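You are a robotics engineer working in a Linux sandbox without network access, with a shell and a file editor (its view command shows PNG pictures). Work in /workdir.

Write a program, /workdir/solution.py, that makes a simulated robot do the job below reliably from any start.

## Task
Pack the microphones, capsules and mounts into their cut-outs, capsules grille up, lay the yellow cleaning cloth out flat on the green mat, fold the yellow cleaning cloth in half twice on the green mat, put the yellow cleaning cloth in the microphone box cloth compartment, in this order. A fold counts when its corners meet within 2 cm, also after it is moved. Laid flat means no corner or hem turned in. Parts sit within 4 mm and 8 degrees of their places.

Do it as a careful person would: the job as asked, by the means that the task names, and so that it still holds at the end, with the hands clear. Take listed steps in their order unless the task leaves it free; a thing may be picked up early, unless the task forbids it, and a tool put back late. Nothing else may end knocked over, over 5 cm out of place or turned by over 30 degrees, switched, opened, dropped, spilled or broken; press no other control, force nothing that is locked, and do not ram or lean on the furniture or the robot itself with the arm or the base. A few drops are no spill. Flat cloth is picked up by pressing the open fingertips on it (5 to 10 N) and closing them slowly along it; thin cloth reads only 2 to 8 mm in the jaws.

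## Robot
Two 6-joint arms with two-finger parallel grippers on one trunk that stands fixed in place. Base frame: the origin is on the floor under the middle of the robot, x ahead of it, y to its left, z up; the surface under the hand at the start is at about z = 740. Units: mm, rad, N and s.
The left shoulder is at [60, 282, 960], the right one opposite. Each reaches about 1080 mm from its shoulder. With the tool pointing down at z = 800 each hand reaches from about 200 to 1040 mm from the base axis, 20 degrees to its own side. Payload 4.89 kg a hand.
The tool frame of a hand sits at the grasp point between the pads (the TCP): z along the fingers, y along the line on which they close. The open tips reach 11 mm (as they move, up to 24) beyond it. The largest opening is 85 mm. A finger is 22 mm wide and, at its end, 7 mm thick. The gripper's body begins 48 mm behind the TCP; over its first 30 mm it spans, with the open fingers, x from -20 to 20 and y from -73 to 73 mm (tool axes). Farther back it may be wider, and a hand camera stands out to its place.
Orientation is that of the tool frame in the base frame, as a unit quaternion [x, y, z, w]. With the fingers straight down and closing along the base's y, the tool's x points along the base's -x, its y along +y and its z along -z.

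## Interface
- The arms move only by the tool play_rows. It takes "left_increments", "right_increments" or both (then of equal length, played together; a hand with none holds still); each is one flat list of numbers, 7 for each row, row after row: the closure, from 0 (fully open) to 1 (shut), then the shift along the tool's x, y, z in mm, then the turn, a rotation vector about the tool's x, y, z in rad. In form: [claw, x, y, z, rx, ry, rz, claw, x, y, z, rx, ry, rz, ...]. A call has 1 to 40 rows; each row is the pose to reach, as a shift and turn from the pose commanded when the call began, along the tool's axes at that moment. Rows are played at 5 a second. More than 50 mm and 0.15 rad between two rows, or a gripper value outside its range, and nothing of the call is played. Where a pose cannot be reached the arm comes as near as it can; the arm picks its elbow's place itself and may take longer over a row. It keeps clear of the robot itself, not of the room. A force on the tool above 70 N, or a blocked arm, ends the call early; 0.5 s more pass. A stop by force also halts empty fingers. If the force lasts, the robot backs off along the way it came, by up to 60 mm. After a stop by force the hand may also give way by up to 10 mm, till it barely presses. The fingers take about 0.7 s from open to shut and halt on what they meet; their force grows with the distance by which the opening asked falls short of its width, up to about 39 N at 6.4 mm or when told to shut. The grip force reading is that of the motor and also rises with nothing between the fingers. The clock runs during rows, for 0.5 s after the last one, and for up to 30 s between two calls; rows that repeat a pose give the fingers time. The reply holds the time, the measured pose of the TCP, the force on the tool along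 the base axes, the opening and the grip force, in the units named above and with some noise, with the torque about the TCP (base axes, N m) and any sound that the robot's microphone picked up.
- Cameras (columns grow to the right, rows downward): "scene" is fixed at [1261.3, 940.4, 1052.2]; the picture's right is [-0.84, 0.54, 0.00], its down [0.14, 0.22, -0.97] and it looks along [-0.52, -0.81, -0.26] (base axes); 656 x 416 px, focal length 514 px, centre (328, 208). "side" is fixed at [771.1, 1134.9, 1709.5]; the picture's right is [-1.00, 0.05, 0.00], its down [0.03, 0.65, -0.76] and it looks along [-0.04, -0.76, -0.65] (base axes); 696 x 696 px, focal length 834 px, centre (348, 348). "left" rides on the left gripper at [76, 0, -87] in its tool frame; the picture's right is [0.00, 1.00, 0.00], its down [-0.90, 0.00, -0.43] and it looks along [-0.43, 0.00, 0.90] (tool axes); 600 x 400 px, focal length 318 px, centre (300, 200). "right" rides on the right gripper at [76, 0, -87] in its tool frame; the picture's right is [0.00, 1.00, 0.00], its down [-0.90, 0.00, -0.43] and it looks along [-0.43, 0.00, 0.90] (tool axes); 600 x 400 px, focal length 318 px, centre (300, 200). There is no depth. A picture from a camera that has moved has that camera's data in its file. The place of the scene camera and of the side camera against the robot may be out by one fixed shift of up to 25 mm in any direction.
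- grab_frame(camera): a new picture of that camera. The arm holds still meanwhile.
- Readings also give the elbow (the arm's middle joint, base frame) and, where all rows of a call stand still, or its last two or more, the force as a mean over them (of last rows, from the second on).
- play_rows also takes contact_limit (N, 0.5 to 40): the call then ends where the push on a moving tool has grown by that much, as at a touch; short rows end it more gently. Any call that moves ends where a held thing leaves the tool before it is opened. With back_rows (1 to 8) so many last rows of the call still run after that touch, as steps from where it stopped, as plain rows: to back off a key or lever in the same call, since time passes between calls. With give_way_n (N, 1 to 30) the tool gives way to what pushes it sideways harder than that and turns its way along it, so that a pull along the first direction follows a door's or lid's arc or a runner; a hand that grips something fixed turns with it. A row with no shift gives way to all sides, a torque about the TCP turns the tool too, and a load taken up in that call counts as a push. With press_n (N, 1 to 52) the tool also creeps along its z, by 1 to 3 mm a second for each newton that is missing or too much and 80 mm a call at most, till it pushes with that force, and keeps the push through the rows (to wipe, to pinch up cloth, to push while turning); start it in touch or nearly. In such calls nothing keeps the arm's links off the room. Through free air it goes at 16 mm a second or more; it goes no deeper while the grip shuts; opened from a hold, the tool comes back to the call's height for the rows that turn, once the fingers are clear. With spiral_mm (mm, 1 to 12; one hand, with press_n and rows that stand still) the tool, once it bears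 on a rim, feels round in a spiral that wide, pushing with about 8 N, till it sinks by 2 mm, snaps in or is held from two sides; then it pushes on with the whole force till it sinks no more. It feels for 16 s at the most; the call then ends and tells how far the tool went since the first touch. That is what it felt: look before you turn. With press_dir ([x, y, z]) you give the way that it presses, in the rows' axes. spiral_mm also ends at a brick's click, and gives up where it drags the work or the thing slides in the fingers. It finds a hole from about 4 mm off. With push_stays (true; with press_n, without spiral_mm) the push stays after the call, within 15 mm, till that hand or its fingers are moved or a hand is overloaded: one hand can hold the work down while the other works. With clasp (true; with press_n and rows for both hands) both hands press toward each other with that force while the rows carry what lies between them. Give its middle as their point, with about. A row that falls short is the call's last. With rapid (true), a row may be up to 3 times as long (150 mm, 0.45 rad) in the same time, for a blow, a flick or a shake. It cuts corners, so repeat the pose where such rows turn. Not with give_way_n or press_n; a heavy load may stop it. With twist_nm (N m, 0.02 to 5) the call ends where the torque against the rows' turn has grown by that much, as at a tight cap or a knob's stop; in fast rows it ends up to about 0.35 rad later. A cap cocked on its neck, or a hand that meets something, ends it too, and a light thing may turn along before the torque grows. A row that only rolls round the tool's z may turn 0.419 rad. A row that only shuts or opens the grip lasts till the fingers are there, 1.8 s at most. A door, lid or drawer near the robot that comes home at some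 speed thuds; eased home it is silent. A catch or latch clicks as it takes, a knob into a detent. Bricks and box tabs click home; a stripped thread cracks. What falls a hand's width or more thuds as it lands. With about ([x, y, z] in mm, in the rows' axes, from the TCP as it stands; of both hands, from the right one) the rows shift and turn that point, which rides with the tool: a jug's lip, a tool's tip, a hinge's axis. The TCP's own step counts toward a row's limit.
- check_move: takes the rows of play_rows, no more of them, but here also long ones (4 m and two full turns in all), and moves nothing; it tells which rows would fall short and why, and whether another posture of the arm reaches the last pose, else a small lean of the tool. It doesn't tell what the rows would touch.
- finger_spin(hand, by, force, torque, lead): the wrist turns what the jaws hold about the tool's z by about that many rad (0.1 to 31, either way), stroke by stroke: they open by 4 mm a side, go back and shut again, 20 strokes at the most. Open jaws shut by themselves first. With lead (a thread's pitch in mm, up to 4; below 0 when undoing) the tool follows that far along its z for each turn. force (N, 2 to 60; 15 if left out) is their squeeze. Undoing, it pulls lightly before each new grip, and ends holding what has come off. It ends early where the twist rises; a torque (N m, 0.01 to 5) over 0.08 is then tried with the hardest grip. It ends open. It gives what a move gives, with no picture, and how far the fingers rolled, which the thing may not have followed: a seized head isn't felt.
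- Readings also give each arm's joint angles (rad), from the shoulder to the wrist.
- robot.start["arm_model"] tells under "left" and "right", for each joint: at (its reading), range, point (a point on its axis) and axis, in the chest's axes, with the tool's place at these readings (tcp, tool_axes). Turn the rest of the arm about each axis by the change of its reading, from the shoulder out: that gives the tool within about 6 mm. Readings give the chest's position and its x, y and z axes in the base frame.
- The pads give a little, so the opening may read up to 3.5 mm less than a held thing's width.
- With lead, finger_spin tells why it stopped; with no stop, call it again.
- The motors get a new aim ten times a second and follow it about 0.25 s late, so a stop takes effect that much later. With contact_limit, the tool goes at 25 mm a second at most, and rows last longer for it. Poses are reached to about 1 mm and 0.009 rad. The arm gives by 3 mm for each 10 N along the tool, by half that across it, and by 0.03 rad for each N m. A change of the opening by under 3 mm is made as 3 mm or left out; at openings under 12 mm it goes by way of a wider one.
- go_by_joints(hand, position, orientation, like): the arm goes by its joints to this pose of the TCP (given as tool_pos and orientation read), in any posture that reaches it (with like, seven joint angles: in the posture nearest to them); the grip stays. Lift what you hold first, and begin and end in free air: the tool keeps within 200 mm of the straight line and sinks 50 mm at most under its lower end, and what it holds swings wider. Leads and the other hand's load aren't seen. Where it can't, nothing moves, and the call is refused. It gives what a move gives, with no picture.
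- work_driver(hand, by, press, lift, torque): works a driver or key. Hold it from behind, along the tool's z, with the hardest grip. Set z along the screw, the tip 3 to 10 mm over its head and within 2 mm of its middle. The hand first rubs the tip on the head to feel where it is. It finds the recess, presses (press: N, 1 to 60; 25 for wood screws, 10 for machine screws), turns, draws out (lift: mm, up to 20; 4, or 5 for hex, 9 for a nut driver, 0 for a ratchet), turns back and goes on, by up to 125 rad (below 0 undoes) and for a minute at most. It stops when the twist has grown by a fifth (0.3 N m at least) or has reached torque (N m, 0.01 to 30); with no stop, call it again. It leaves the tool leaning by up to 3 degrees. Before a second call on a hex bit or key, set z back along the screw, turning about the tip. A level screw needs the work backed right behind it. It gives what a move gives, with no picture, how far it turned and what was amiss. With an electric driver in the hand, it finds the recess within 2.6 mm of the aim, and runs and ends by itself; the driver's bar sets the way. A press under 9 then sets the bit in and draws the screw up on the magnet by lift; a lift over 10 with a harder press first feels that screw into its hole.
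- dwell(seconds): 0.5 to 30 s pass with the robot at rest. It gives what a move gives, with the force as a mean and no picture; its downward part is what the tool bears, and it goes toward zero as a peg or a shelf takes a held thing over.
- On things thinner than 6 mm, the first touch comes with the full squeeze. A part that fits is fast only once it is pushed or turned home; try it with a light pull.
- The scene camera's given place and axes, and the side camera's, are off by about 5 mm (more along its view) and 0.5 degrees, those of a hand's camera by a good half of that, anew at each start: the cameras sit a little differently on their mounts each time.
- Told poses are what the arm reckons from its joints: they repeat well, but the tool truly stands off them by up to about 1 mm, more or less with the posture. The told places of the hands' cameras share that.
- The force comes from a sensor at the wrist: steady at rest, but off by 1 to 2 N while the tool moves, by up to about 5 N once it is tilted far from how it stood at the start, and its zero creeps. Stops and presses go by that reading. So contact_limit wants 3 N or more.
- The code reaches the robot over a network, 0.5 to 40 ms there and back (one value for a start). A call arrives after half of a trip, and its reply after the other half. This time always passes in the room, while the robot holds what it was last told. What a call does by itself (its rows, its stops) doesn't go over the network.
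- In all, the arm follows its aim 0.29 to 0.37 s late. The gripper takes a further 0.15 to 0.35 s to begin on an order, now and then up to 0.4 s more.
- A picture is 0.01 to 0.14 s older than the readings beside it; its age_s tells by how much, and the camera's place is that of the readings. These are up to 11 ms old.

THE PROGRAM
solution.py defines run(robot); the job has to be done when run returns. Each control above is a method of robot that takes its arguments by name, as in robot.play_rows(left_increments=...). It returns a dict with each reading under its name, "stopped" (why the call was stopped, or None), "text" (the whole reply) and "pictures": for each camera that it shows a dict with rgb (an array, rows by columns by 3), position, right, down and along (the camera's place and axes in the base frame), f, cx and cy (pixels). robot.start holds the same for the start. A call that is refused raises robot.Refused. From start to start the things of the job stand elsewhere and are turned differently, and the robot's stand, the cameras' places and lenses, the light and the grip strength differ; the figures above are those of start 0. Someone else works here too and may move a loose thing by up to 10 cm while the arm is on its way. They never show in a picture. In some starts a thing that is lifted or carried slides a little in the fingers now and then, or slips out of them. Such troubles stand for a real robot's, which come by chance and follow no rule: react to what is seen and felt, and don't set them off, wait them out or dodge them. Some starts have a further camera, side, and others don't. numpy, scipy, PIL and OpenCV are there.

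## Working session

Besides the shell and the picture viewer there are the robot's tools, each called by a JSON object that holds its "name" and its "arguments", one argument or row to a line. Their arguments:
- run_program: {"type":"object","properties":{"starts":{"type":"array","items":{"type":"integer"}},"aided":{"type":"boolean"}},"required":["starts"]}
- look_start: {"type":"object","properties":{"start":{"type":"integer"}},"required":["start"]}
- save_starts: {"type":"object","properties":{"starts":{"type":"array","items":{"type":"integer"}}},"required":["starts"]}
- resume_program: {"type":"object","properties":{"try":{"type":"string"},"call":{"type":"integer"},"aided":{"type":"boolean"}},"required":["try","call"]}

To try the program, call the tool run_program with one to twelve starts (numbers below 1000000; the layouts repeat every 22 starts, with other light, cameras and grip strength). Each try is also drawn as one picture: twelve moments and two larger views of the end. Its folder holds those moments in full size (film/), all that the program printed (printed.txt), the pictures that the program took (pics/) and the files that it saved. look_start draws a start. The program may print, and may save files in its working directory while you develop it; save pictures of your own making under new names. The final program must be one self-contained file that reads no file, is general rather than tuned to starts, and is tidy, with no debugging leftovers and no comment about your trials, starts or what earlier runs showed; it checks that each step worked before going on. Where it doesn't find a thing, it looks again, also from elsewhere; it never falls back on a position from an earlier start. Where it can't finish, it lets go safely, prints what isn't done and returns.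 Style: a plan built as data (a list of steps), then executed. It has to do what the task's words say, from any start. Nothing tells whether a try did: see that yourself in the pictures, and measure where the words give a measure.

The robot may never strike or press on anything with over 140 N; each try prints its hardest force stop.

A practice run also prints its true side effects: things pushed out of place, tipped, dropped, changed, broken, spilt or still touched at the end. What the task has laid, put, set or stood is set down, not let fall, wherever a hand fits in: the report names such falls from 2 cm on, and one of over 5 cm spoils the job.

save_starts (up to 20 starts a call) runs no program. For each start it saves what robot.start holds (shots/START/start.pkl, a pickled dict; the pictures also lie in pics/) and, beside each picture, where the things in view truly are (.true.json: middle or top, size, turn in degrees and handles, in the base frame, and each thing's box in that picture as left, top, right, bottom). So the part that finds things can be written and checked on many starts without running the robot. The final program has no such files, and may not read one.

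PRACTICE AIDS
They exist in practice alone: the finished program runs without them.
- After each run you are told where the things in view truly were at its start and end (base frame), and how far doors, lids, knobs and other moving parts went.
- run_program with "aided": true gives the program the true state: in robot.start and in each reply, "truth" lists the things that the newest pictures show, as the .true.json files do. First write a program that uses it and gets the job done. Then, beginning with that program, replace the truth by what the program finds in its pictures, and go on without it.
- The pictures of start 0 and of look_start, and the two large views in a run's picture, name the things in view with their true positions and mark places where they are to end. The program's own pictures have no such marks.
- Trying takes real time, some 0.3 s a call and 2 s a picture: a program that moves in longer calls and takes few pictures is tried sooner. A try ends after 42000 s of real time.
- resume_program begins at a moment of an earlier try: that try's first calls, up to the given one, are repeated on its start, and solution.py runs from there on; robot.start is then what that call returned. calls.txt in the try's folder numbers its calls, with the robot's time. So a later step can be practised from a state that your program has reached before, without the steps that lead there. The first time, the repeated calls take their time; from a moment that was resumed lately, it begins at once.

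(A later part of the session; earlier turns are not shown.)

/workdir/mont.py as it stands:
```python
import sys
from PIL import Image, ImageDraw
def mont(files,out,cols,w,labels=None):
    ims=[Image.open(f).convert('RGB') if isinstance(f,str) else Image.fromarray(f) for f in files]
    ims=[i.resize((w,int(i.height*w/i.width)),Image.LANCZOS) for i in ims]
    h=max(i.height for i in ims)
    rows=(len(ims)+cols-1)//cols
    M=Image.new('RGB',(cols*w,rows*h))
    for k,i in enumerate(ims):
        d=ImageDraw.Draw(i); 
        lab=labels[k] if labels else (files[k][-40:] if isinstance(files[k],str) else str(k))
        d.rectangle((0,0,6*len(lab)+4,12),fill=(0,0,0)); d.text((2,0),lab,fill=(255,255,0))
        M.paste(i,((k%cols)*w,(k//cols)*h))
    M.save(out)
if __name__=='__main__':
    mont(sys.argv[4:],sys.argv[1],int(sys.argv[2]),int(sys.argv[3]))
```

View /workdir/v/a.jpg

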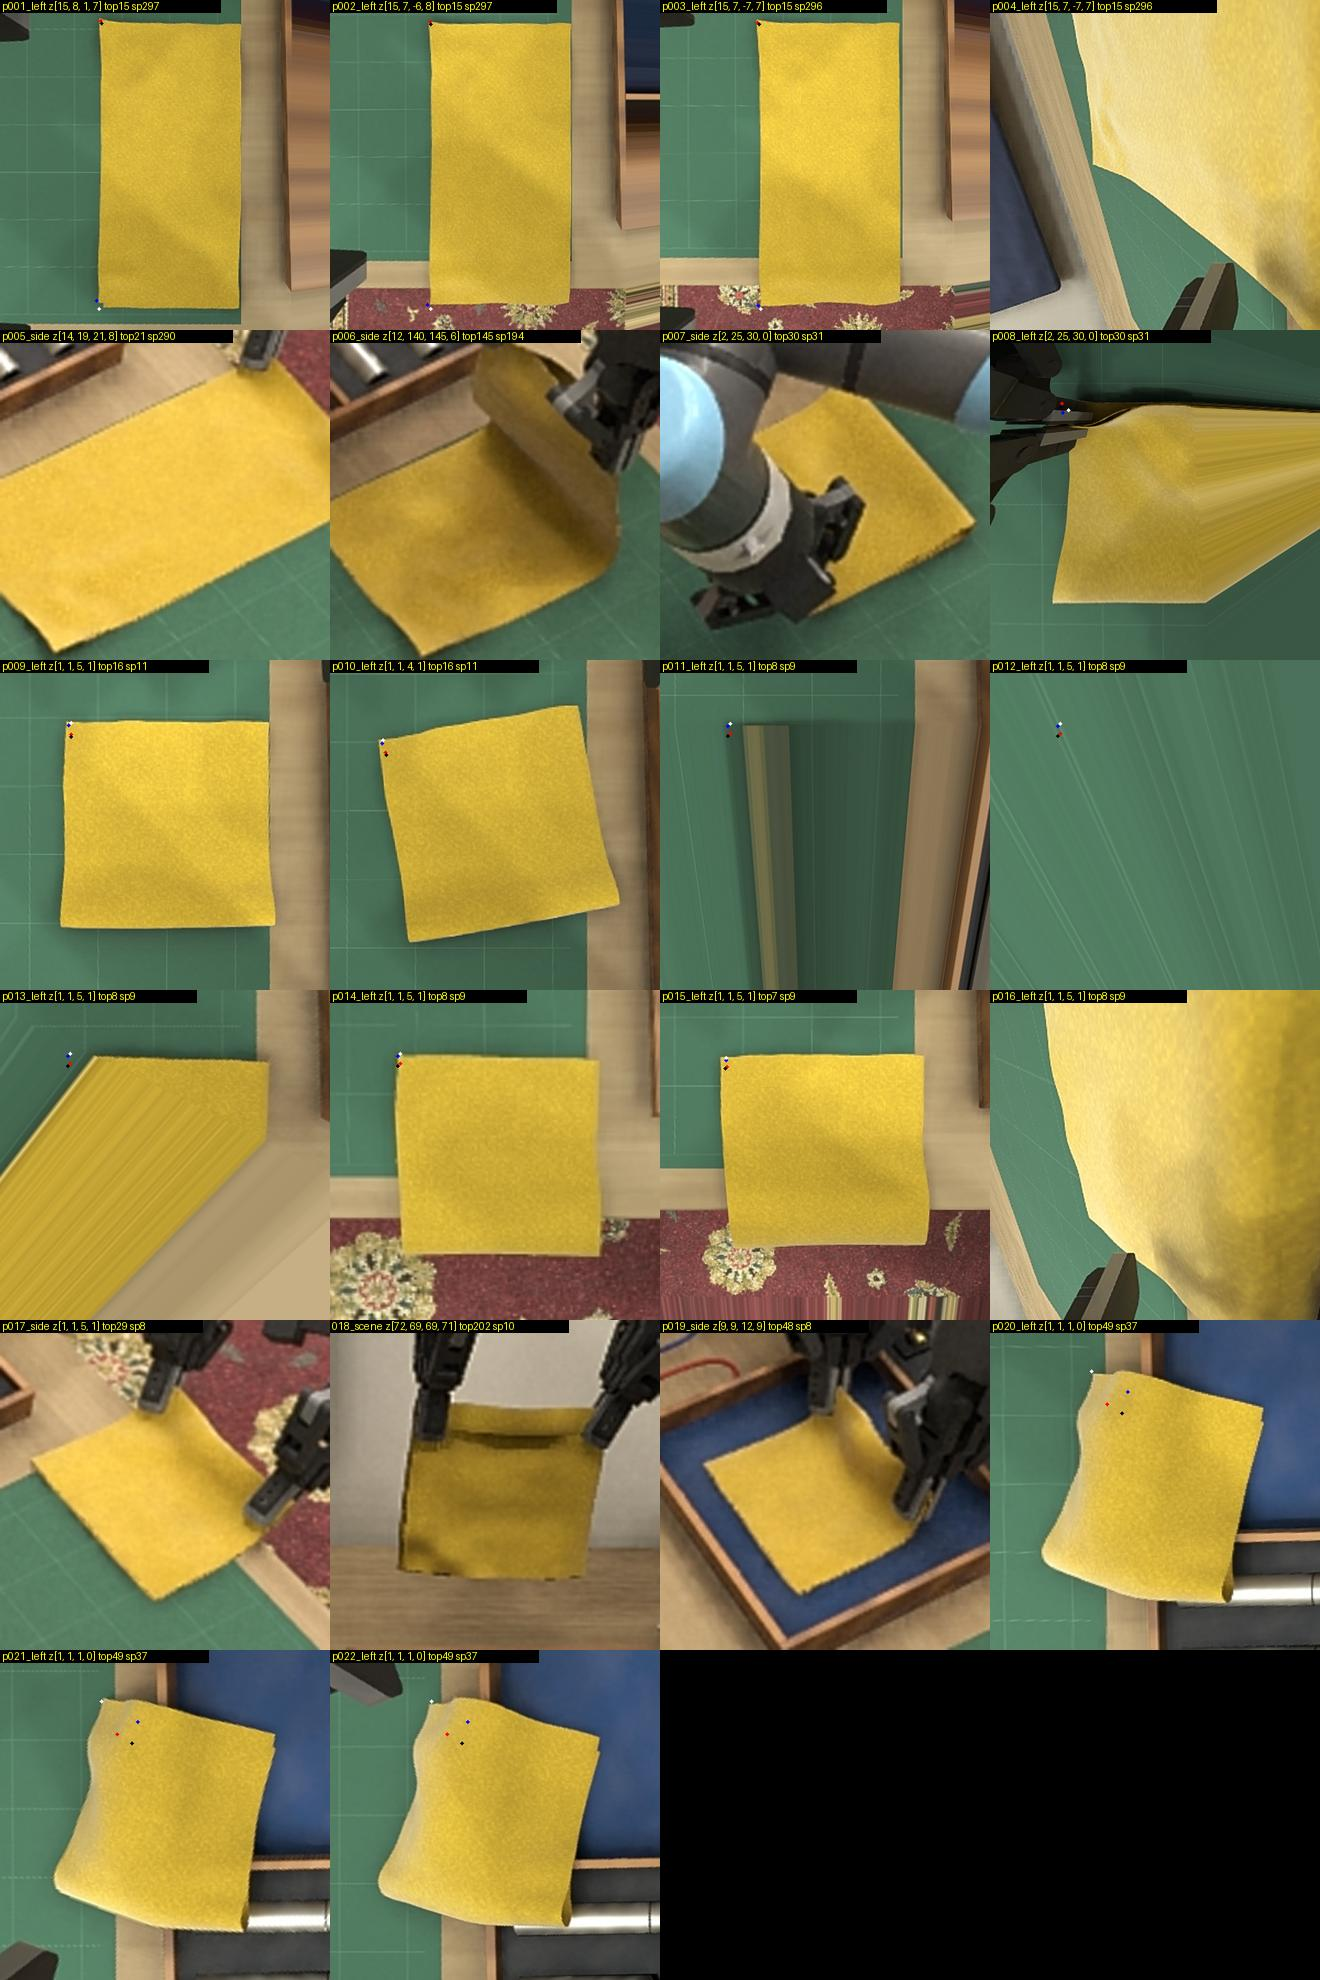

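```bash
cd /workdir && grep "^  #" runs/038_start1/log.txt | cut -c1-230 | sed -n '3,12p;50,72p'
```

```text
  #3 t=352.7 n=27 l [724.0, 376.6, 770.4] F[0.3, 0.1, 0.1] o40.3 g0.1 r [639.1, 296.3, 772.0] F[0.7, -0.4, -0.9] o40.3 g0.0
  #4 t=356.4 n=15 l [677.1, 423.5, 765.1] F[0.8, -2.1, 5.9] o40.6 g0.9 r [593.7, 344.6, 765.2] F[2.2, -1.6, 4.9] o40.3 g1.1
  #5 t=358.0 n=5 l [676.4, 424.1, 833.1] F[0.3, 0.0, -0.4] o40.3 g0.0 r [594.2, 344.1, 831.7] F[0.4, -0.4, 0.1] o40.3 g0.1
  #6 t=359.1 n=2 l [727.2, 472.0, 862.2] F[0.0, -0.1, 0.1] o40.3 g0.1 r [543.0, 296.2, 862.0] F[0.9, -0.4, -0.4] o40.3 g0.1
  #7 t=365.0 n=26 l [754.4, 281.0, 1003.5] F[0.2, 0.3, -0.2] o85.1 g0.0 r [399.6, -378.1, 1060.6] F[0.7, -0.6, 0.0] o85.1 g0.0
  #8 pic p002 left [[852, 265, 755], [647, 473, 747], [642, 474, 734], [850, 266, 748]] 0.53 755.0
  #9 t=371.4 n=27 l [680.1, 418.6, 769.8] F[0.2, 0.1, 0.4] o40.3 g0.0 r [596.9, 338.7, 767.9] F[0.3, -1.0, -0.2] o40.0 g0.0
  #10 t=375.0 n=15 l [675.5, 422.0, 765.1] F[1.1, -1.2, 4.7] o40.3 g0.6 r [595.3, 342.4, 765.5] F[1.3, -1.2, 5.2] o40.3 g0.5
  #11 t=376.7 n=5 l [674.2, 422.6, 832.4] F[0.1, -0.1, -0.3] o40.3 g0.1 r [595.0, 342.5, 831.4] F[0.1, -1.0, -1.1] o40.0 g0.0
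  #12 t=377.8 n=2 l [724.4, 471.4, 863.0] F[-0.1, -0.2, -0.1] o40.3 g0.0 r [545.7, 292.8, 861.9] F[0.1, -1.4, -0.3] o40.0 g0.1
  #50 t=462.7 n=2 l [709.1, 471.5, 864.2] F[0.4, 0.0, -0.1] o39.0 g0.0 r [531.0, 293.7, 863.2] F[0.7, -0.3, -0.7] o39.0 g0.0
  #51 t=467.2 n=19 l [646.0, 360.2, 943.6] F[-0.1, 0.2, -0.4] o85.1 g0.0 r [401.8, -378.2, 1062.6] F[-0.1, -1.0, 0.0] o85.1 g0.1
  #52 pic p015 left [[723, 386, 741], [727, 383, 741], [728, 382, 745], [723, 388, 741]] 0.24 747.0
  #53 t=472.8 n=22 l [609.4, 472.8, 746.7] F[1.7, -0.1, 1.0] o61.1 g0.1 r [518.0, 383.7, 742.8] F[1.7, 0.4, 0.3] o60.2 g0.0
  #54 t=474.5 n=5 l [638.3, 445.0, 747.0] F[1.5, 0.7, 1.1] o61.1 g0.1 r [546.3, 355.3, 742.6] F[0.6, 0.2, 0.0] o60.2 g0.0
  #55 pic p016 left [[723, 386, 741], [727, 383, 741], [728, 382, 745], [723, 388, 741]] 0.22 748.0
  #56 t=477.6 n=8 l [622.7, 459.2, 763.5] F[2.1, -0.3, 2.9] o7.0 g19.5 r [529.8, 368.2, 757.9] F[0.8, -0.5, 1.2] o7.7 g6.2
  #57 t=483.2 n=1 l [622.7, 459.2, 763.5] F[2.1, -0.2, 2.8] o7.0 g19.5 r [529.8, 368.2, 758.0] F[1.2, -0.5, 1.9] o7.7 g6.2
  #58 t=484.8 n=1 r [529.8, 368.2, 758.0] F[1.0, -0.2, 0.9] o11.5 g0.3
  #59 t=486.1 n=1 r [530.5, 367.8, 760.4] F[1.8, -0.9, 4.7] o4.5 g33.1
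  #60 pic p017 side [[718, 388, 741], [722, 385, 741], [723, 385, 745], [718, 390, 741]] 0.22 769.0
  #61 t=492.4 n=28 l [812.9, -47.0, 938.3] F[-0.1, 0.0, -0.2] o6.7 g18.3 r [721.0, -141.2, 932.1] F[1.5, 0.9, -0.3] o3.5 g34.3
  #62 pic p018 scene [[827, -38, 812], [830, -37, 809], [834, -40, 809], [824, -38, 811]] 0.05 942.0
  #63 t=495.7 n=13 l [659.7, 99.3, 783.1] F[1.1, 0.2, 0.6] o6.4 g17.3 r [569.7, 4.1, 777.9] F[1.3, -0.2, 0.7] o3.5 g34.1
  #64 pic p019 side [[749, 36, 749], [754, 33, 749], [755, 32, 752], [749, 37, 749]] 0.21 788.0
  #65 t=499.4 n=13 l [648.7, 106.2, 865.6] F[1.2, 0.4, 0.5] o14.4 g0.2 r [552.6, 3.0, 857.5] F[0.6, -0.7, -0.3] o13.4 g0.0
  #66 t=500.5 n=2 l [696.3, 157.3, 895.7] F[1.2, 0.6, 0.3] o14.4 g0.8 r [505.1, -48.0, 887.1] F[1.3, 0.7, -0.1] o13.4 g0.0
  #67 t=503.6 n=12 l [627.9, 88.2, 986.0] F[0.5, 0.1, -0.1] o85.1 g0.1 r [401.7, -377.9, 1062.5] F[0.4, -0.7, -1.0] o85.1 g0.2
  #68 pic p020 left [[759, 148, 741], [755, 131, 741], [784, 139, 741], [747, 145, 740]] 0.22 789.0
  #69 t=506.9 n=12 l [598.9, 87.4, 1045.8] F[0.4, 0.3, 0.0] o85.1 g0.0
  #70 pic p021 left [[759, 148, 741], [755, 131, 741], [784, 139, 741], [747, 145, 740]] 0.22 789.0
  #71 t=512.0 n=21 l [634.7, 55.9, 986.1] F[0.0, 0.2, 0.0] o85.1 g0.1
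  #72 pic p022 left [[759, 148, 741], [755, 131, 741], [784, 139, 741], [747, 145, 740]] 0.22 789.0
```

```bash
cd /workdir
ls shots/15/pics; python3 mont.py v/a.jpg 2 700 shots/15/pics/000_s*.png; cat fin/h_flatten.py
```

```text
000_left.json
000_left.png
000_left.true.json
000_right.json
000_right.png
000_right.true.json
000_scene.json
000_scene.png
000_scene.true.json
000_side.json
000_side.png
000_side.true.json


# ---------------------------------------------------------------- laying the cloth flat

PINCH_WIDTH = 32.0
MOST_SPREADS = 60                 # over the whole job


def holds_at(corner, wish):
    """Pinches with both fingertips on this tip of the outline; best is a closing line turned by `wish` from its middle."""
    half, holds = np.clip(corner.angle / 2, 0.55, 0.95), []
    normals = np.array([heading(angle_of(corner.out) + sign * (np.pi / 2 - half)) for sign in (1, -1)])
    for swing in np.radians([-45, -22, 0, 22, 45]):
        line = angle_of(corner.out) + swing
        insets = (PINCH_WIDTH / 2 + 7) * abs(normals @ heading(line)) + 11 * abs(normals @ heading(line + np.pi / 2)) + 3
        spot = corner.point[:2] - np.linalg.solve(normals[:, :2], insets)
        holds.append(Hold(at(spot, TABLE), line, PINCH_WIDTH, 0.6 * abs(swing - wish)))
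    return sorted(holds, key=lambda hold: hold.cost)


def inset(corner, hold, twist):
    """From the tip to the finger that stays, when both are turned so far."""
    return turn(UP * twist) @ at(hold.spot - hold.width / 2 * heading(hold.line) - corner.point, 0)


class Flattener(ClothHands):
    """Hangs the cloth from two corners and draws it down on the mat, again and again till it lies flat."""

    def __init__(self, scene):
        super().__init__(scene)
        self.random = np.random.default_rng(0)
        self.areas = []           # the share of the cloth that lay open, before each move
        self.laid = []            # where the held tips were let go, and how sure it was that they are corners
        self.trail = None         # the way in which the cloth trailed behind the hands
        self.turned = True        # whether the last move turned the cloth

    def flatten(self):
        while len(self.areas) < MOST_SPREADS:
            outline = self.scene.see_cloth()
            if self.lies_flat(outline):
                self.laid, self.trail = [], None
                return
            self.areas.append(area_of(outline) / SIDE ** 2)
            moves = self.finishing_moves(outline) + self.opening_moves(outline)
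            self.laid, self.trail = [], None
            if not any(move() for _, move in sorted(moves, key=lambda entry: -entry[0])[:40]):
                self.fetch(outline)
        raise Halt("the cloth does not come to lie flat")

    def lies_flat(self, outline):
        """Whether the outline is the full square with all its corners, on the mat and placed for folding."""
        if area_of(outline) < 0.99 * SIDE ** 2:
            return False
        square = quadrangle(outline, self.scene.mat)
        points = within(self.scene.mat, [corner.point for corner in square])[:, :2]
        return (all(SIDE - 9 < corner.lengths[0] < SIDE + 20 and abs(corner.angle - np.pi / 2) < 0.09 and corner.gap < 9.5 for corner in square)
                and (abs(points) < np.add(MAT_HALF, 6)).all() and abs(points[:2, 1] - RIGHT_HEM).max() < 28)

    def finishing_moves(self, outline):
        """For a cloth that is nearly open: spreads by one of its sides that comb out the worse corners, as (worth, move)."""
        if self.areas[-1] < 0.85:
            return []
        square = quadrangle(outline, self.scene.mat)
        near_right, far_right, far_left, near_left = (
            corner._replace(point=corner.point - max(corner.gap - 5, 0) * corner.out) for corner in square)
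        flaws = [max(corner.gap - 8, 0) for corner in square]
        keep = self.turned and flaws[0] >= flaws[2] + 0.3 * flaws[1]
        flip = len(self.areas) % 6 == 0 and min(self.areas[-5:]) > 0.85
        sides = [(7 + 4 * keep, far_left, far_right, 1), (9, far_right, near_right, 1), (8, near_right, far_right, -1),
                 (6 + 6 * flip, near_left, near_right, 1)]
        return [(worth, partial(self.spread, left, right, sense)) for worth, left, right, sense in sides
                if abs(np.linalg.norm(left.point - right.point) - SIDE) < 60]

    def sureness(self, corner, outline):
        """From 0 to 1: how sure it is that this tip is a corner: by its looks, now or when it was taken, or as it hung lowest."""
        signs = [trueness(corner)] + [0.7 * was for point, was in self.laid if np.linalg.norm((point - corner.point)[:2]) < 30]
        if self.trail is not None and corner.angle < 2.6:
            signs.append(0.45 * np.exp(-(((outline - corner.point) @ self.trail).max() / 50) ** 2))
        return max(signs)

    def opening_moves(self, outline):
        """Draws by one tip and spreads by two, as (worth, move); worth most are sure corners with a straight hem between them."""
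        corners, moves = corners_of(outline), []
        stuck = len(self.areas) % 4 == 0 and max(self.areas[-4:]) < 0.6
        for corner in corners:
            sure = self.sureness(corner, outline)
            moves.append((sure - 0.3 + 2 * stuck + 0.2 * self.random.random(), partial(self.draw, corner)))
            ahead = np.roll(outline, -np.linalg.norm(outline - corner.point, axis=1).argmin(), 0)
            for sense, path in ((-1, ahead[::-1]), (1, ahead)):
                for other in corners * (sense < 0) + [edge_point(path, 200.0, sense)]:
                    chord = other.point - corner.point
                    edge = path[:np.linalg.norm(path - other.point, axis=1).argmin() + 1]
                    length, inward = np.linalg.norm(chord), sense * np.cross(UP, unit(chord))
                    if not 130 < length < SIDE + 20 or np.mean((outline - corner.point) @ inward > 0) < 0.6:
                        continue
                    straight = np.exp(-(abs((edge - corner.point) @ inward).max() / 14) ** 2)
                    again = sum(np.linalg.norm((point - tip.point)[:2]) < 50 for point, _ in self.laid for tip in (corner, other)) > 1
                    worth = (sure + self.sureness(other, outline) + 0.3 * length / SIDE - 1.5 * again + 0.2 * self.random.random()
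                             + 0.4 * straight * (length / SIDE + (length > SIDE - 30)))
                    first, second = (corner, other)[::sense]
                    moves += [(worth, partial(self.spread, first, second, -1)), (worth + 0.05, partial(self.spread, second, first, 1))]
        return moves

    def fetch(self, outline):
        """Takes the cloth wherever a hand can, and draws it down on the mat."""
        inner = np.float32(outline[::4, :2])
        spots = [at(spot, TABLE) for spot in itertools.product(*map(np.arange, inner.min(0), inner.max(0), (12, 12)))
                 if cv2.pointPolygonTest(inner, tuple(map(float, spot)), True) > 16]
        for hand, arm in self.arms.items():
            for spot in sorted(spots, key=lambda spot: np.linalg.norm(spot - arm.base) + 40 * self.random.random()):
                over = {hand: [spot + UP * 120]}
                grips = self.plan({hand: [Hold(spot, arm.bearing(spot) + np.pi / 2, 44.0)]}, 0.0, over)
                if grips:
                    log("FETCH", hand, within(self.scene.mat, spot)[:2])
                    if self.pinch(grips, 2, 0.0) and self.carry(grips, over, 25.0):
                        self.set_down()
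                    return
        raise Halt("the cloth is out of reach")

    def draw(self, corner):
        """Draws the cloth out by this tip to the mat's right side, where both hands reach it; False if it can't be taken."""
        scene = self.scene
        goal, way = scene.on_mat(self.front() + 230, RIGHT_HEM - 12, LAYER + 1), heading(scene.mat[2] - 1.25)
        along = at(goal - corner.point, 0)
        dragged = np.linalg.norm(along) > 80 and unit(along) @ corner.out > 0.2 and unit(along) @ way > 0.4
        holds, twist = holds_at(corner, 0.0), wrap(angle_of(way) - angle_of(corner.out))

        def courses(hold):
            end = goal + inset(corner, hold, twist)
            if dragged:
                return {"left": [hold.spot + 0.25 * (end - hold.spot) + UP * 45, end - way * 30 + UP * 24, end]}
            return {"left": [at((hold.spot + scene.on_mat(-60, 0)) / 2, TABLE + 390)] + descent(end, way, 340, 25)}

        grips = self.plan({"left": holds}, twist, courses(holds[0]))
        if grips is None:
            return False
        log("DRAW", within(scene.mat, corner.point)[:2].round().tolist(), round(trueness(corner), 2), dragged)
        if self.pinch(grips) and self.carry(grips, courses(grips["left"].hold), 35.0):
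            self.unpinch(grips)
            scene.cloth, self.laid, self.trail = (goal + scene.on_mat(-60, 150)) / 2, [(goal, trueness(corner))], -way
        self.turned = True
        return True

    def spread(self, left, right, sense):
        """Hangs the cloth from these two tips, stretches it and draws it down flat; False if the hands can't take them.

        With sense -1 it is drawn toward the robot, with +1 away from it, over the table's edge, which combs it out.
        """
        scene, corners = self.scene, {"left": left, "right": right}
        way, aside, front = sense * self.mat_axis(), self.mat_axis(1), self.front()
        twist = wrap(angle_of(aside) - angle_of(left.point - right.point))

        def courses(holds, span):
            insets = {hand: inset(corners[hand], holds[hand], twist) for hand in HANDS}
            back = {hand: np.clip(-way @ insets[hand], 10, 45) for hand in HANDS}
            y = RIGHT_HEM + np.clip(aside @ insets["right"], 25, 45)
            ends = {hand: scene.on_mat(front + SIDE / 2 + sense * (SIDE / 2 - back[hand]), y + span * (hand == "left"), LAYER + 1)
                    for hand in HANDS}
            length = SIDE - np.mean(list(back.values()))
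            if sense > 0 and front < FRONT_EDGE + 70:
                edge = front + length - FRONT_EDGE
                combing = [(edge - 120, length + 65), (edge + 40, length + 65), (edge + 40, 150), (edge - 25, 40), (30, 24), (0, 0)]
                return {hand: [end - way * short + UP * up for short, up in combing] for hand, end in ends.items()}
            run_up = self.run_up(ends, way, length)
            return {hand: [end - way * 200 + UP * (length + 65)] + descent(end, way, length, run_up) for hand, end in ends.items()}

        holds = {"left": holds_at(left, sense * np.pi / 4), "right": holds_at(right, -sense * np.pi / 4)}
        span = np.clip(np.linalg.norm(left.point - right.point) - 90, 120, SIDE - 105)
        grips = self.plan(holds, twist, courses({hand: own[0] for hand, own in holds.items()}, span))
        if grips is None:
            return False
        log("SPREAD", sense, round(np.degrees(twist)), [(within(scene.mat, c.point)[:2].round().tolist(), round(trueness(c), 2), round(np.degrees(wrap(grips[h].hold.line - angle_of(c.out))))) for h, c in corners.items()])
        holds, self.turned = {hand: grip.hold for hand, grip in grips.items()}, abs(twist) > 0.6
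        if not (self.pinch(grips) and self.hoist(grips, {hand: own[0] for hand, own in courses(holds, span).items()}, 100.0, 35.0)):
            return True
        self.rig.move(step=4, options={"contact_limit": 3}, left=[(courses(holds, SIDE - 45)["left"][0],)])
        for arm in self.arms.values():
            arm.sync(self.rig.reply)
        taut = courses(holds, aside @ (self.arms["left"].tip - self.arms["right"].tip) - 4)
        log("WIDTH", round(aside @ (self.arms["left"].tip - self.arms["right"].tip)), [self.rig.read(hand, "opening") for hand in HANDS])
        if not all(map(self.holds, HANDS)):
            self.set_down()
        elif self.carry(grips, {hand: own[1:] for hand, own in taut.items()}, 30.0):
            self.unpinch(grips)
            self.laid = [(taut[hand][-1] - inset(corners[hand], holds[hand], twist), trueness(corners[hand])) for hand in HANDS]
            scene.cloth, self.trail = scene.on_mat(front + SIDE / 2, RIGHT_HEM + SIDE / 2), -way
        return True
```

View /workdir/v/a.jpg

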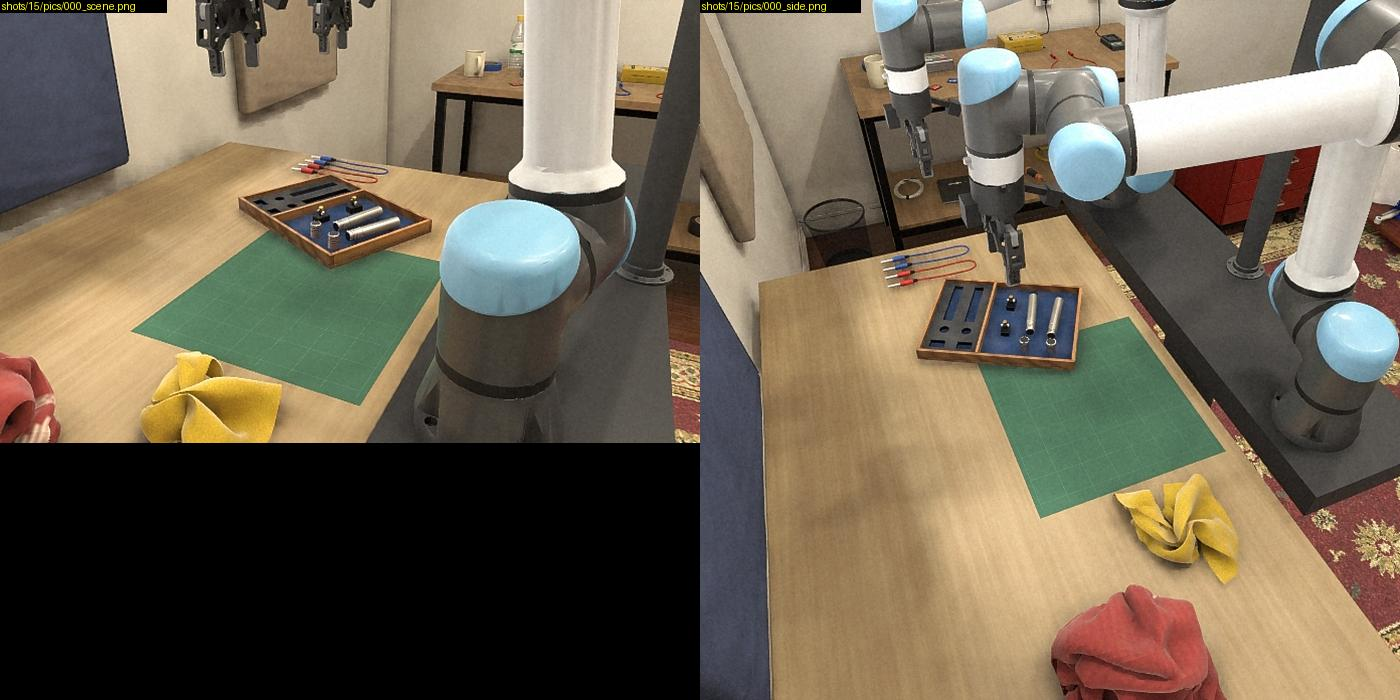

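```bash
cd /workdir; ls; wc -l fin/*.py; cat build.sh; cat x4.py; cat xh.py
```

```text
build.sh
cyc.py
dv.py
exp1.py
exp10.py
exp11.py
exp12.py
exp13.py
exp14.py
exp15.py
exp16.py
exp17.py
exp18.py
exp19.py
exp2.py
exp20.py
exp21.py
exp22.py
exp3.py
exp4.py
exp5.py
exp6.py
exp7.py
exp8.py
exp9.py
exph.py
exphead.py
fake.py
fake2.py
fake3.py
fake4.py
fake5.py
fake6.py
fake7.py
fin
lastpics.py
lay.py
mk.sh
mont.py
pics
reach.py
runs
shots
show.py
solution.py
src
st.py
start0
t1.py
t10.py
t11.py
t12.py
t13.py
t14.py
t15.py
t16.py
t17.py
t18.py
t19.py
t2.py
t20.py
t21.py
t3.py
t4.py
t5.py
t6.py
t7.py
t8.py
t9.py
tools_summary.py
u1.py
u2.py
u3.py
u4.py
u5.py
u6.py
u7.py
u8.py
u9.py
v
var.sh
wall.py
x1.py
x2.py
x3.py
x4.py
xh.py
  231 fin/a_motion.py
  189 fin/b_vision.py
  142 fin/c_kit.py
  127 fin/d_cloth.py
   57 fin/dev.py
  161 fin/e_scene.py
  247 fin/f_pack.py
  213 fin/g_hands.py
  187 fin/h_flatten.py
  158 fin/i_fold.py
   59 fin/j_plan.py
 1771 total
#!/bin/bash
cd /workdir; mode=$1; shift
if [ $mode = final ]; then cat fin/[a-j]_*.py | grep -vE '^\s*log\(' > solution.py; else cat fin/[a-j]_*.py fin/dev.py "$@" > solution.py; fi
python3 -c "import ast;ast.parse(open('/workdir/solution.py').read())"
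EDGE=-217.
def peek(f,name,cam='scene'):
    f.rig.picture(cam); c,o,z=truth(f.scene); log('PEEK',name,f.rig.robot.n,c.round().tolist(),'sp',np.linalg.norm(c[:,None]-c,axis=2).max().round(),[within(f.scene.mat,a.tip).round().tolist() for a in f.arms.values()],[f.rig.read(h,'opening') for h in HANDS])
def attitude(angle,side,lean,tilt):
    return tilted(tool_down(angle+side*np.pi/2,side*lean),heading(angle),tilt)
def plan2(f,courses):
    """courses: hand -> [(point, angle, tilt, opening)]"""
    opts=[]
    for h,c in courses.items():
        arm=f.arms[h]; own=[]
        for side,lean in itertools.product((1,-1),np.arange(-.6,.71,.1)):
            poses=[(p,attitude(a,side,lean,t),o) for p,a,t,o in c]; rolls=np.array([arm.posture(*p[:2])[1] for p in poses])
            if all(arm.reaches(*p[:2],3) for p in poses) and abs(np.diff(rolls)).max()<2: own.append((lean**2+.01*abs(rolls).max(),poses,side,round(lean,1)))
        opts.append(own)
    for ch in sorted(itertools.product(*opts),key=lambda ch:ch[0][0]+ch[1][0]):
        poses={h:o[1] for h,o in zip(courses,ch)}
        if f.rig.gap(poses)>4: log('PLAN',[o[2:] for o in ch]); return poses
def to_edge(f,c,over,l,layers,h):
    sc,rig=f.scene,f.rig
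    for _ in range(2):
        q=within(sc.mat,c); 
        spots={'left':c[3]+unit(c[2]-c[3])*62+unit(c[0]-c[3])*20,'right':c[0]+unit(c[1]-c[0])*62+unit(c[3]-c[0])*20}
        shift={'left':EDGE-over-q[3,0],'right':EDGE-over-q[0,0]}
        if max(map(abs,shift.values()))<4: break
        P=plan2(f,{k:[(at(s,TABLE+z)+f.mat_axis()*shift[k]*u,sc.mat[2],0.,40.) for z,u in((70,0),(10,0),(10,1))] for k,s in spots.items()})
        rig.move(**{k:[(at(f.arms[k].tip,max(f.arms[k].tip[2],TABLE+90)),),p[0]]+[f.low(k,at(p[1][0],TABLE+layers*2+z),p[1][1],40.) for z in(12,3)] for k,p in P.items()})
        rig.play({k:[(f.arms[k].tip+f.mat_axis()*shift[k]*u,f.arms[k].axes,40.) for u in [0]*4+list(np.linspace(0,1,9))+[1,1]] for k in P},press_n=5)
        rig.move(step=15,**{k:[(f.arms[k].tip+UP*10,),(f.arms[k].tip+UP*70,)] for k in P})
        c=look(f,l,150,h,2.5); log('QUAD',within(sc.mat,c)[:,:2].round().tolist())
    return c
T0=.85
def edge_course(f,y):
    return [(f.scene.on_mat(EDGE+x,y,z),f.scene.mat[2],-T0,o) for x,z,o in((-25,70,60.),(-25,-8,60.),(16,-8,60.),(-3,4,0.))]
def edge_grip(f,P):
    """P: poses, the first four from edge_course"""
    ways={}
    for h,p in P.items():
        ax=p[3][1]; y=ax[:,1]*np.sign(ax[2,1]); toe=p[3][0]-f.mat_axis()*11*abs(ax[:,0]@f.mat_axis())
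        pose=lambda dx,dz,o:(toe+f.mat_axis()*dx+UP*dz+y*o/2+ax[:,2]*(56.7-np.sqrt(57**2-(o/2-6)**2)),ax,o)
        ways[h]=[(at(f.arms[h].tip,max(f.arms[h].tip[2],TABLE+110)),),pose(-40,60,60.),pose(-40,-32,60.)],[pose(0,-32,60.)],[pose(0,0,40.)]+[pose(0,0,o) for o in(30,20,13,8)]
    must(f.rig.move(**{h:w[0] for h,w in ways.items()})); must(f.rig.move(step=12,hold=1,**{h:w[1] for h,w in ways.items()}))
    peek(f,'below','left')
    must(f.rig.move(step=8,**{h:w[2] for h,w in ways.items()})); f.shut(HANDS); peek(f,'gripped','side')
def flip(f,c):
    sc=f.scene; q=within(sc.mat,c); X=f.mat_axis()
    for t1 in(.5,.35,.2):
        courses={}
        for h,n,fa,s in(('left',3,2,-12),('right',0,1,12)):
            g=299-(q[fa,0]-EDGE)-3-4*(h=='right'); xh=q[fa,0]-143; y0,y1=q[n,1]+s,q[fa,1]+s
            courses[h]=edge_course(f,y0)+[(sc.on_mat(x,y0+(y1-y0)*u,z),sc.mat[2],t,0.) for x,z,t,u in((EDGE+25,45,-.6,.1),(xh-60,100,-.3,.3),(xh,122,0,.5),(xh+60,103,t1*.5,.7),(xh+103,55,t1,.9),(q[fa,0]-g,16,t1,1))]
            log('DEPTH',h,g)
        P=plan2(f,courses)
        if P: break
    edge_grip(f,P)
    assert f.follow({h:p[4:7] for h,p in P.items()},22.); peek(f,'apex','side')
    assert f.follow({h:p[7:-1]+[f.low(h,at(p[-1][0],TABLE+5.5),p[-1][1])] for h,p in P.items()},22.); peek(f,'laid','side'); f.rig.picture('left')
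    ways={}
    for h,a in f.arms.items():
        y=a.axes[:,1]*np.sign(a.axes[2,1]); p=a.tip+y*7+UP*1
        ways[h]=[(p,None,14.),(p-a.axes[:,2]*14+X*8,),(p-a.axes[:,2]*28+X*12,),(p-a.axes[:,2]*28+X*12+UP*60,attitude(sc.mat[2],1,.3*(h=='right'),0))]
    f.rig.move(step=10,**ways)
def iron(f,c):
    sc=f.scene; X=f.mat_axis(); spots={'left':c[2]+unit(c[1]-c[2])*8,'right':c[1]+unit(c[2]-c[1])*12}
    P=plan2(f,{k:[(at(s,TABLE+z)+X*x,sc.mat[2],0.,0.) for x,z in((-40,70),(-40,10),(12,10))] for k,s in spots.items()})
    f.rig.move(**{k:[(at(f.arms[k].tip,max(f.arms[k].tip[2],TABLE+90)),),p[0]] for k,p in P.items()})
    f.rig.move(step=12,**{k:[f.low(k,at(p[i][0],TABLE+z),p[1][1]) for i,z in((1,20),(1,8),(2,8),(2,40))] for k,p in P.items()})
def stow(f,c):
    sc=f.scene; q=within(sc.mat,c); length=q[1:3,0].mean()-EDGE; ys={'left':q[3,1]-12,'right':q[0,1]+12}; half=(ys['left']-ys['right'])/2
    ways=sorted((wrap(sc.box[2]+k*np.pi/2-sc.mat[2]-np.pi) for k in range(4)),key=lambda t:abs(t-.9)); P=None
    for tw,t1 in itertools.product(ways[:2],(.65,.45,.25)):
        way=heading(sc.mat[2]+np.pi+tw); end=placed(sc.box,[0,COMPARTMENT,FLOOR+14])+way*(length-HALF/2-4)
        D=descent(end,way,length,85); D[0]=D[0]+UP*25; top=sc.on_mat(EDGE+100,np.mean(list(ys.values())),length+25); courses={}
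        for h,s in(('left',1),('right',-1)):
            off=lambda t:heading(sc.mat[2]+np.pi/2+t)*s*half
            courses[h]=edge_course(f,ys[h])+[(sc.on_mat(EDGE+20,ys[h],50),sc.mat[2],-.6,0.)]+[(top+(D[0]-top)*u+off(tw*u),sc.mat[2]+tw*u,0.,0.) for u in np.linspace(0,1,5)]+[(p+off(tw),sc.mat[2]+tw,-t1*u,0.) for p,u in zip(D[1:],(.5,1,.8))]
        P=plan2(f,courses)
        if P: log('STOW',np.degrees(tw),t1); break
    edge_grip(f,P)
    assert f.follow({h:p[4:10] for h,p in P.items()},25.); peek(f,'hang')
    assert f.follow({h:p[10:] for h,p in P.items()},25.); peek(f,'laid','side')
    f.rig.move(step=8,**{h:[(None,None,14.),(a.tip-26*a.axes[:,2],),(a.tip-26*a.axes[:,2]+UP*60,)] for h,a in f.arms.items()})
    f.check_stowed()
def main(robot):
    sc,f=setup(robot,(607,68,-134),(846.3,348.7,-45),[-3.3,.2,2.5,-.25,.2,.26]); sc.cloth=sc.on_mat(-30,-120)
    c=to_edge(f,look(f,300,150,360.,2.5),19,300,2,360.); flip(f,c); sc.cloth=sc.on_mat(-20,-120); c=look(f); iron(f,c); c=look(f)
    c=to_edge(f,c,28,150,4,300.); stow(f,c)
def setup(robot,box,mat,err):
    sc=Scene(robot); sc.errors['left']=np.r_[err[:3],np.radians(err[3:])]; sc.mat=np.r_[mat[:2],np.radians(mat[2])]; sc.box=np.r_[box[:2],np.radians(box[2])]
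    return sc,Folder(sc)
def look(f,l=HALF,w=HALF,h=300.,lev=5.):
    q=quadrangle(f.scene.see_cloth(h,lev,np.pi/2*(l>w+50)),f.scene.mat); log('MEASURED',np.array([c.lengths[0] for c in q]),[round(c.gap,1) for c in q]); return [c.point for c in q]
```

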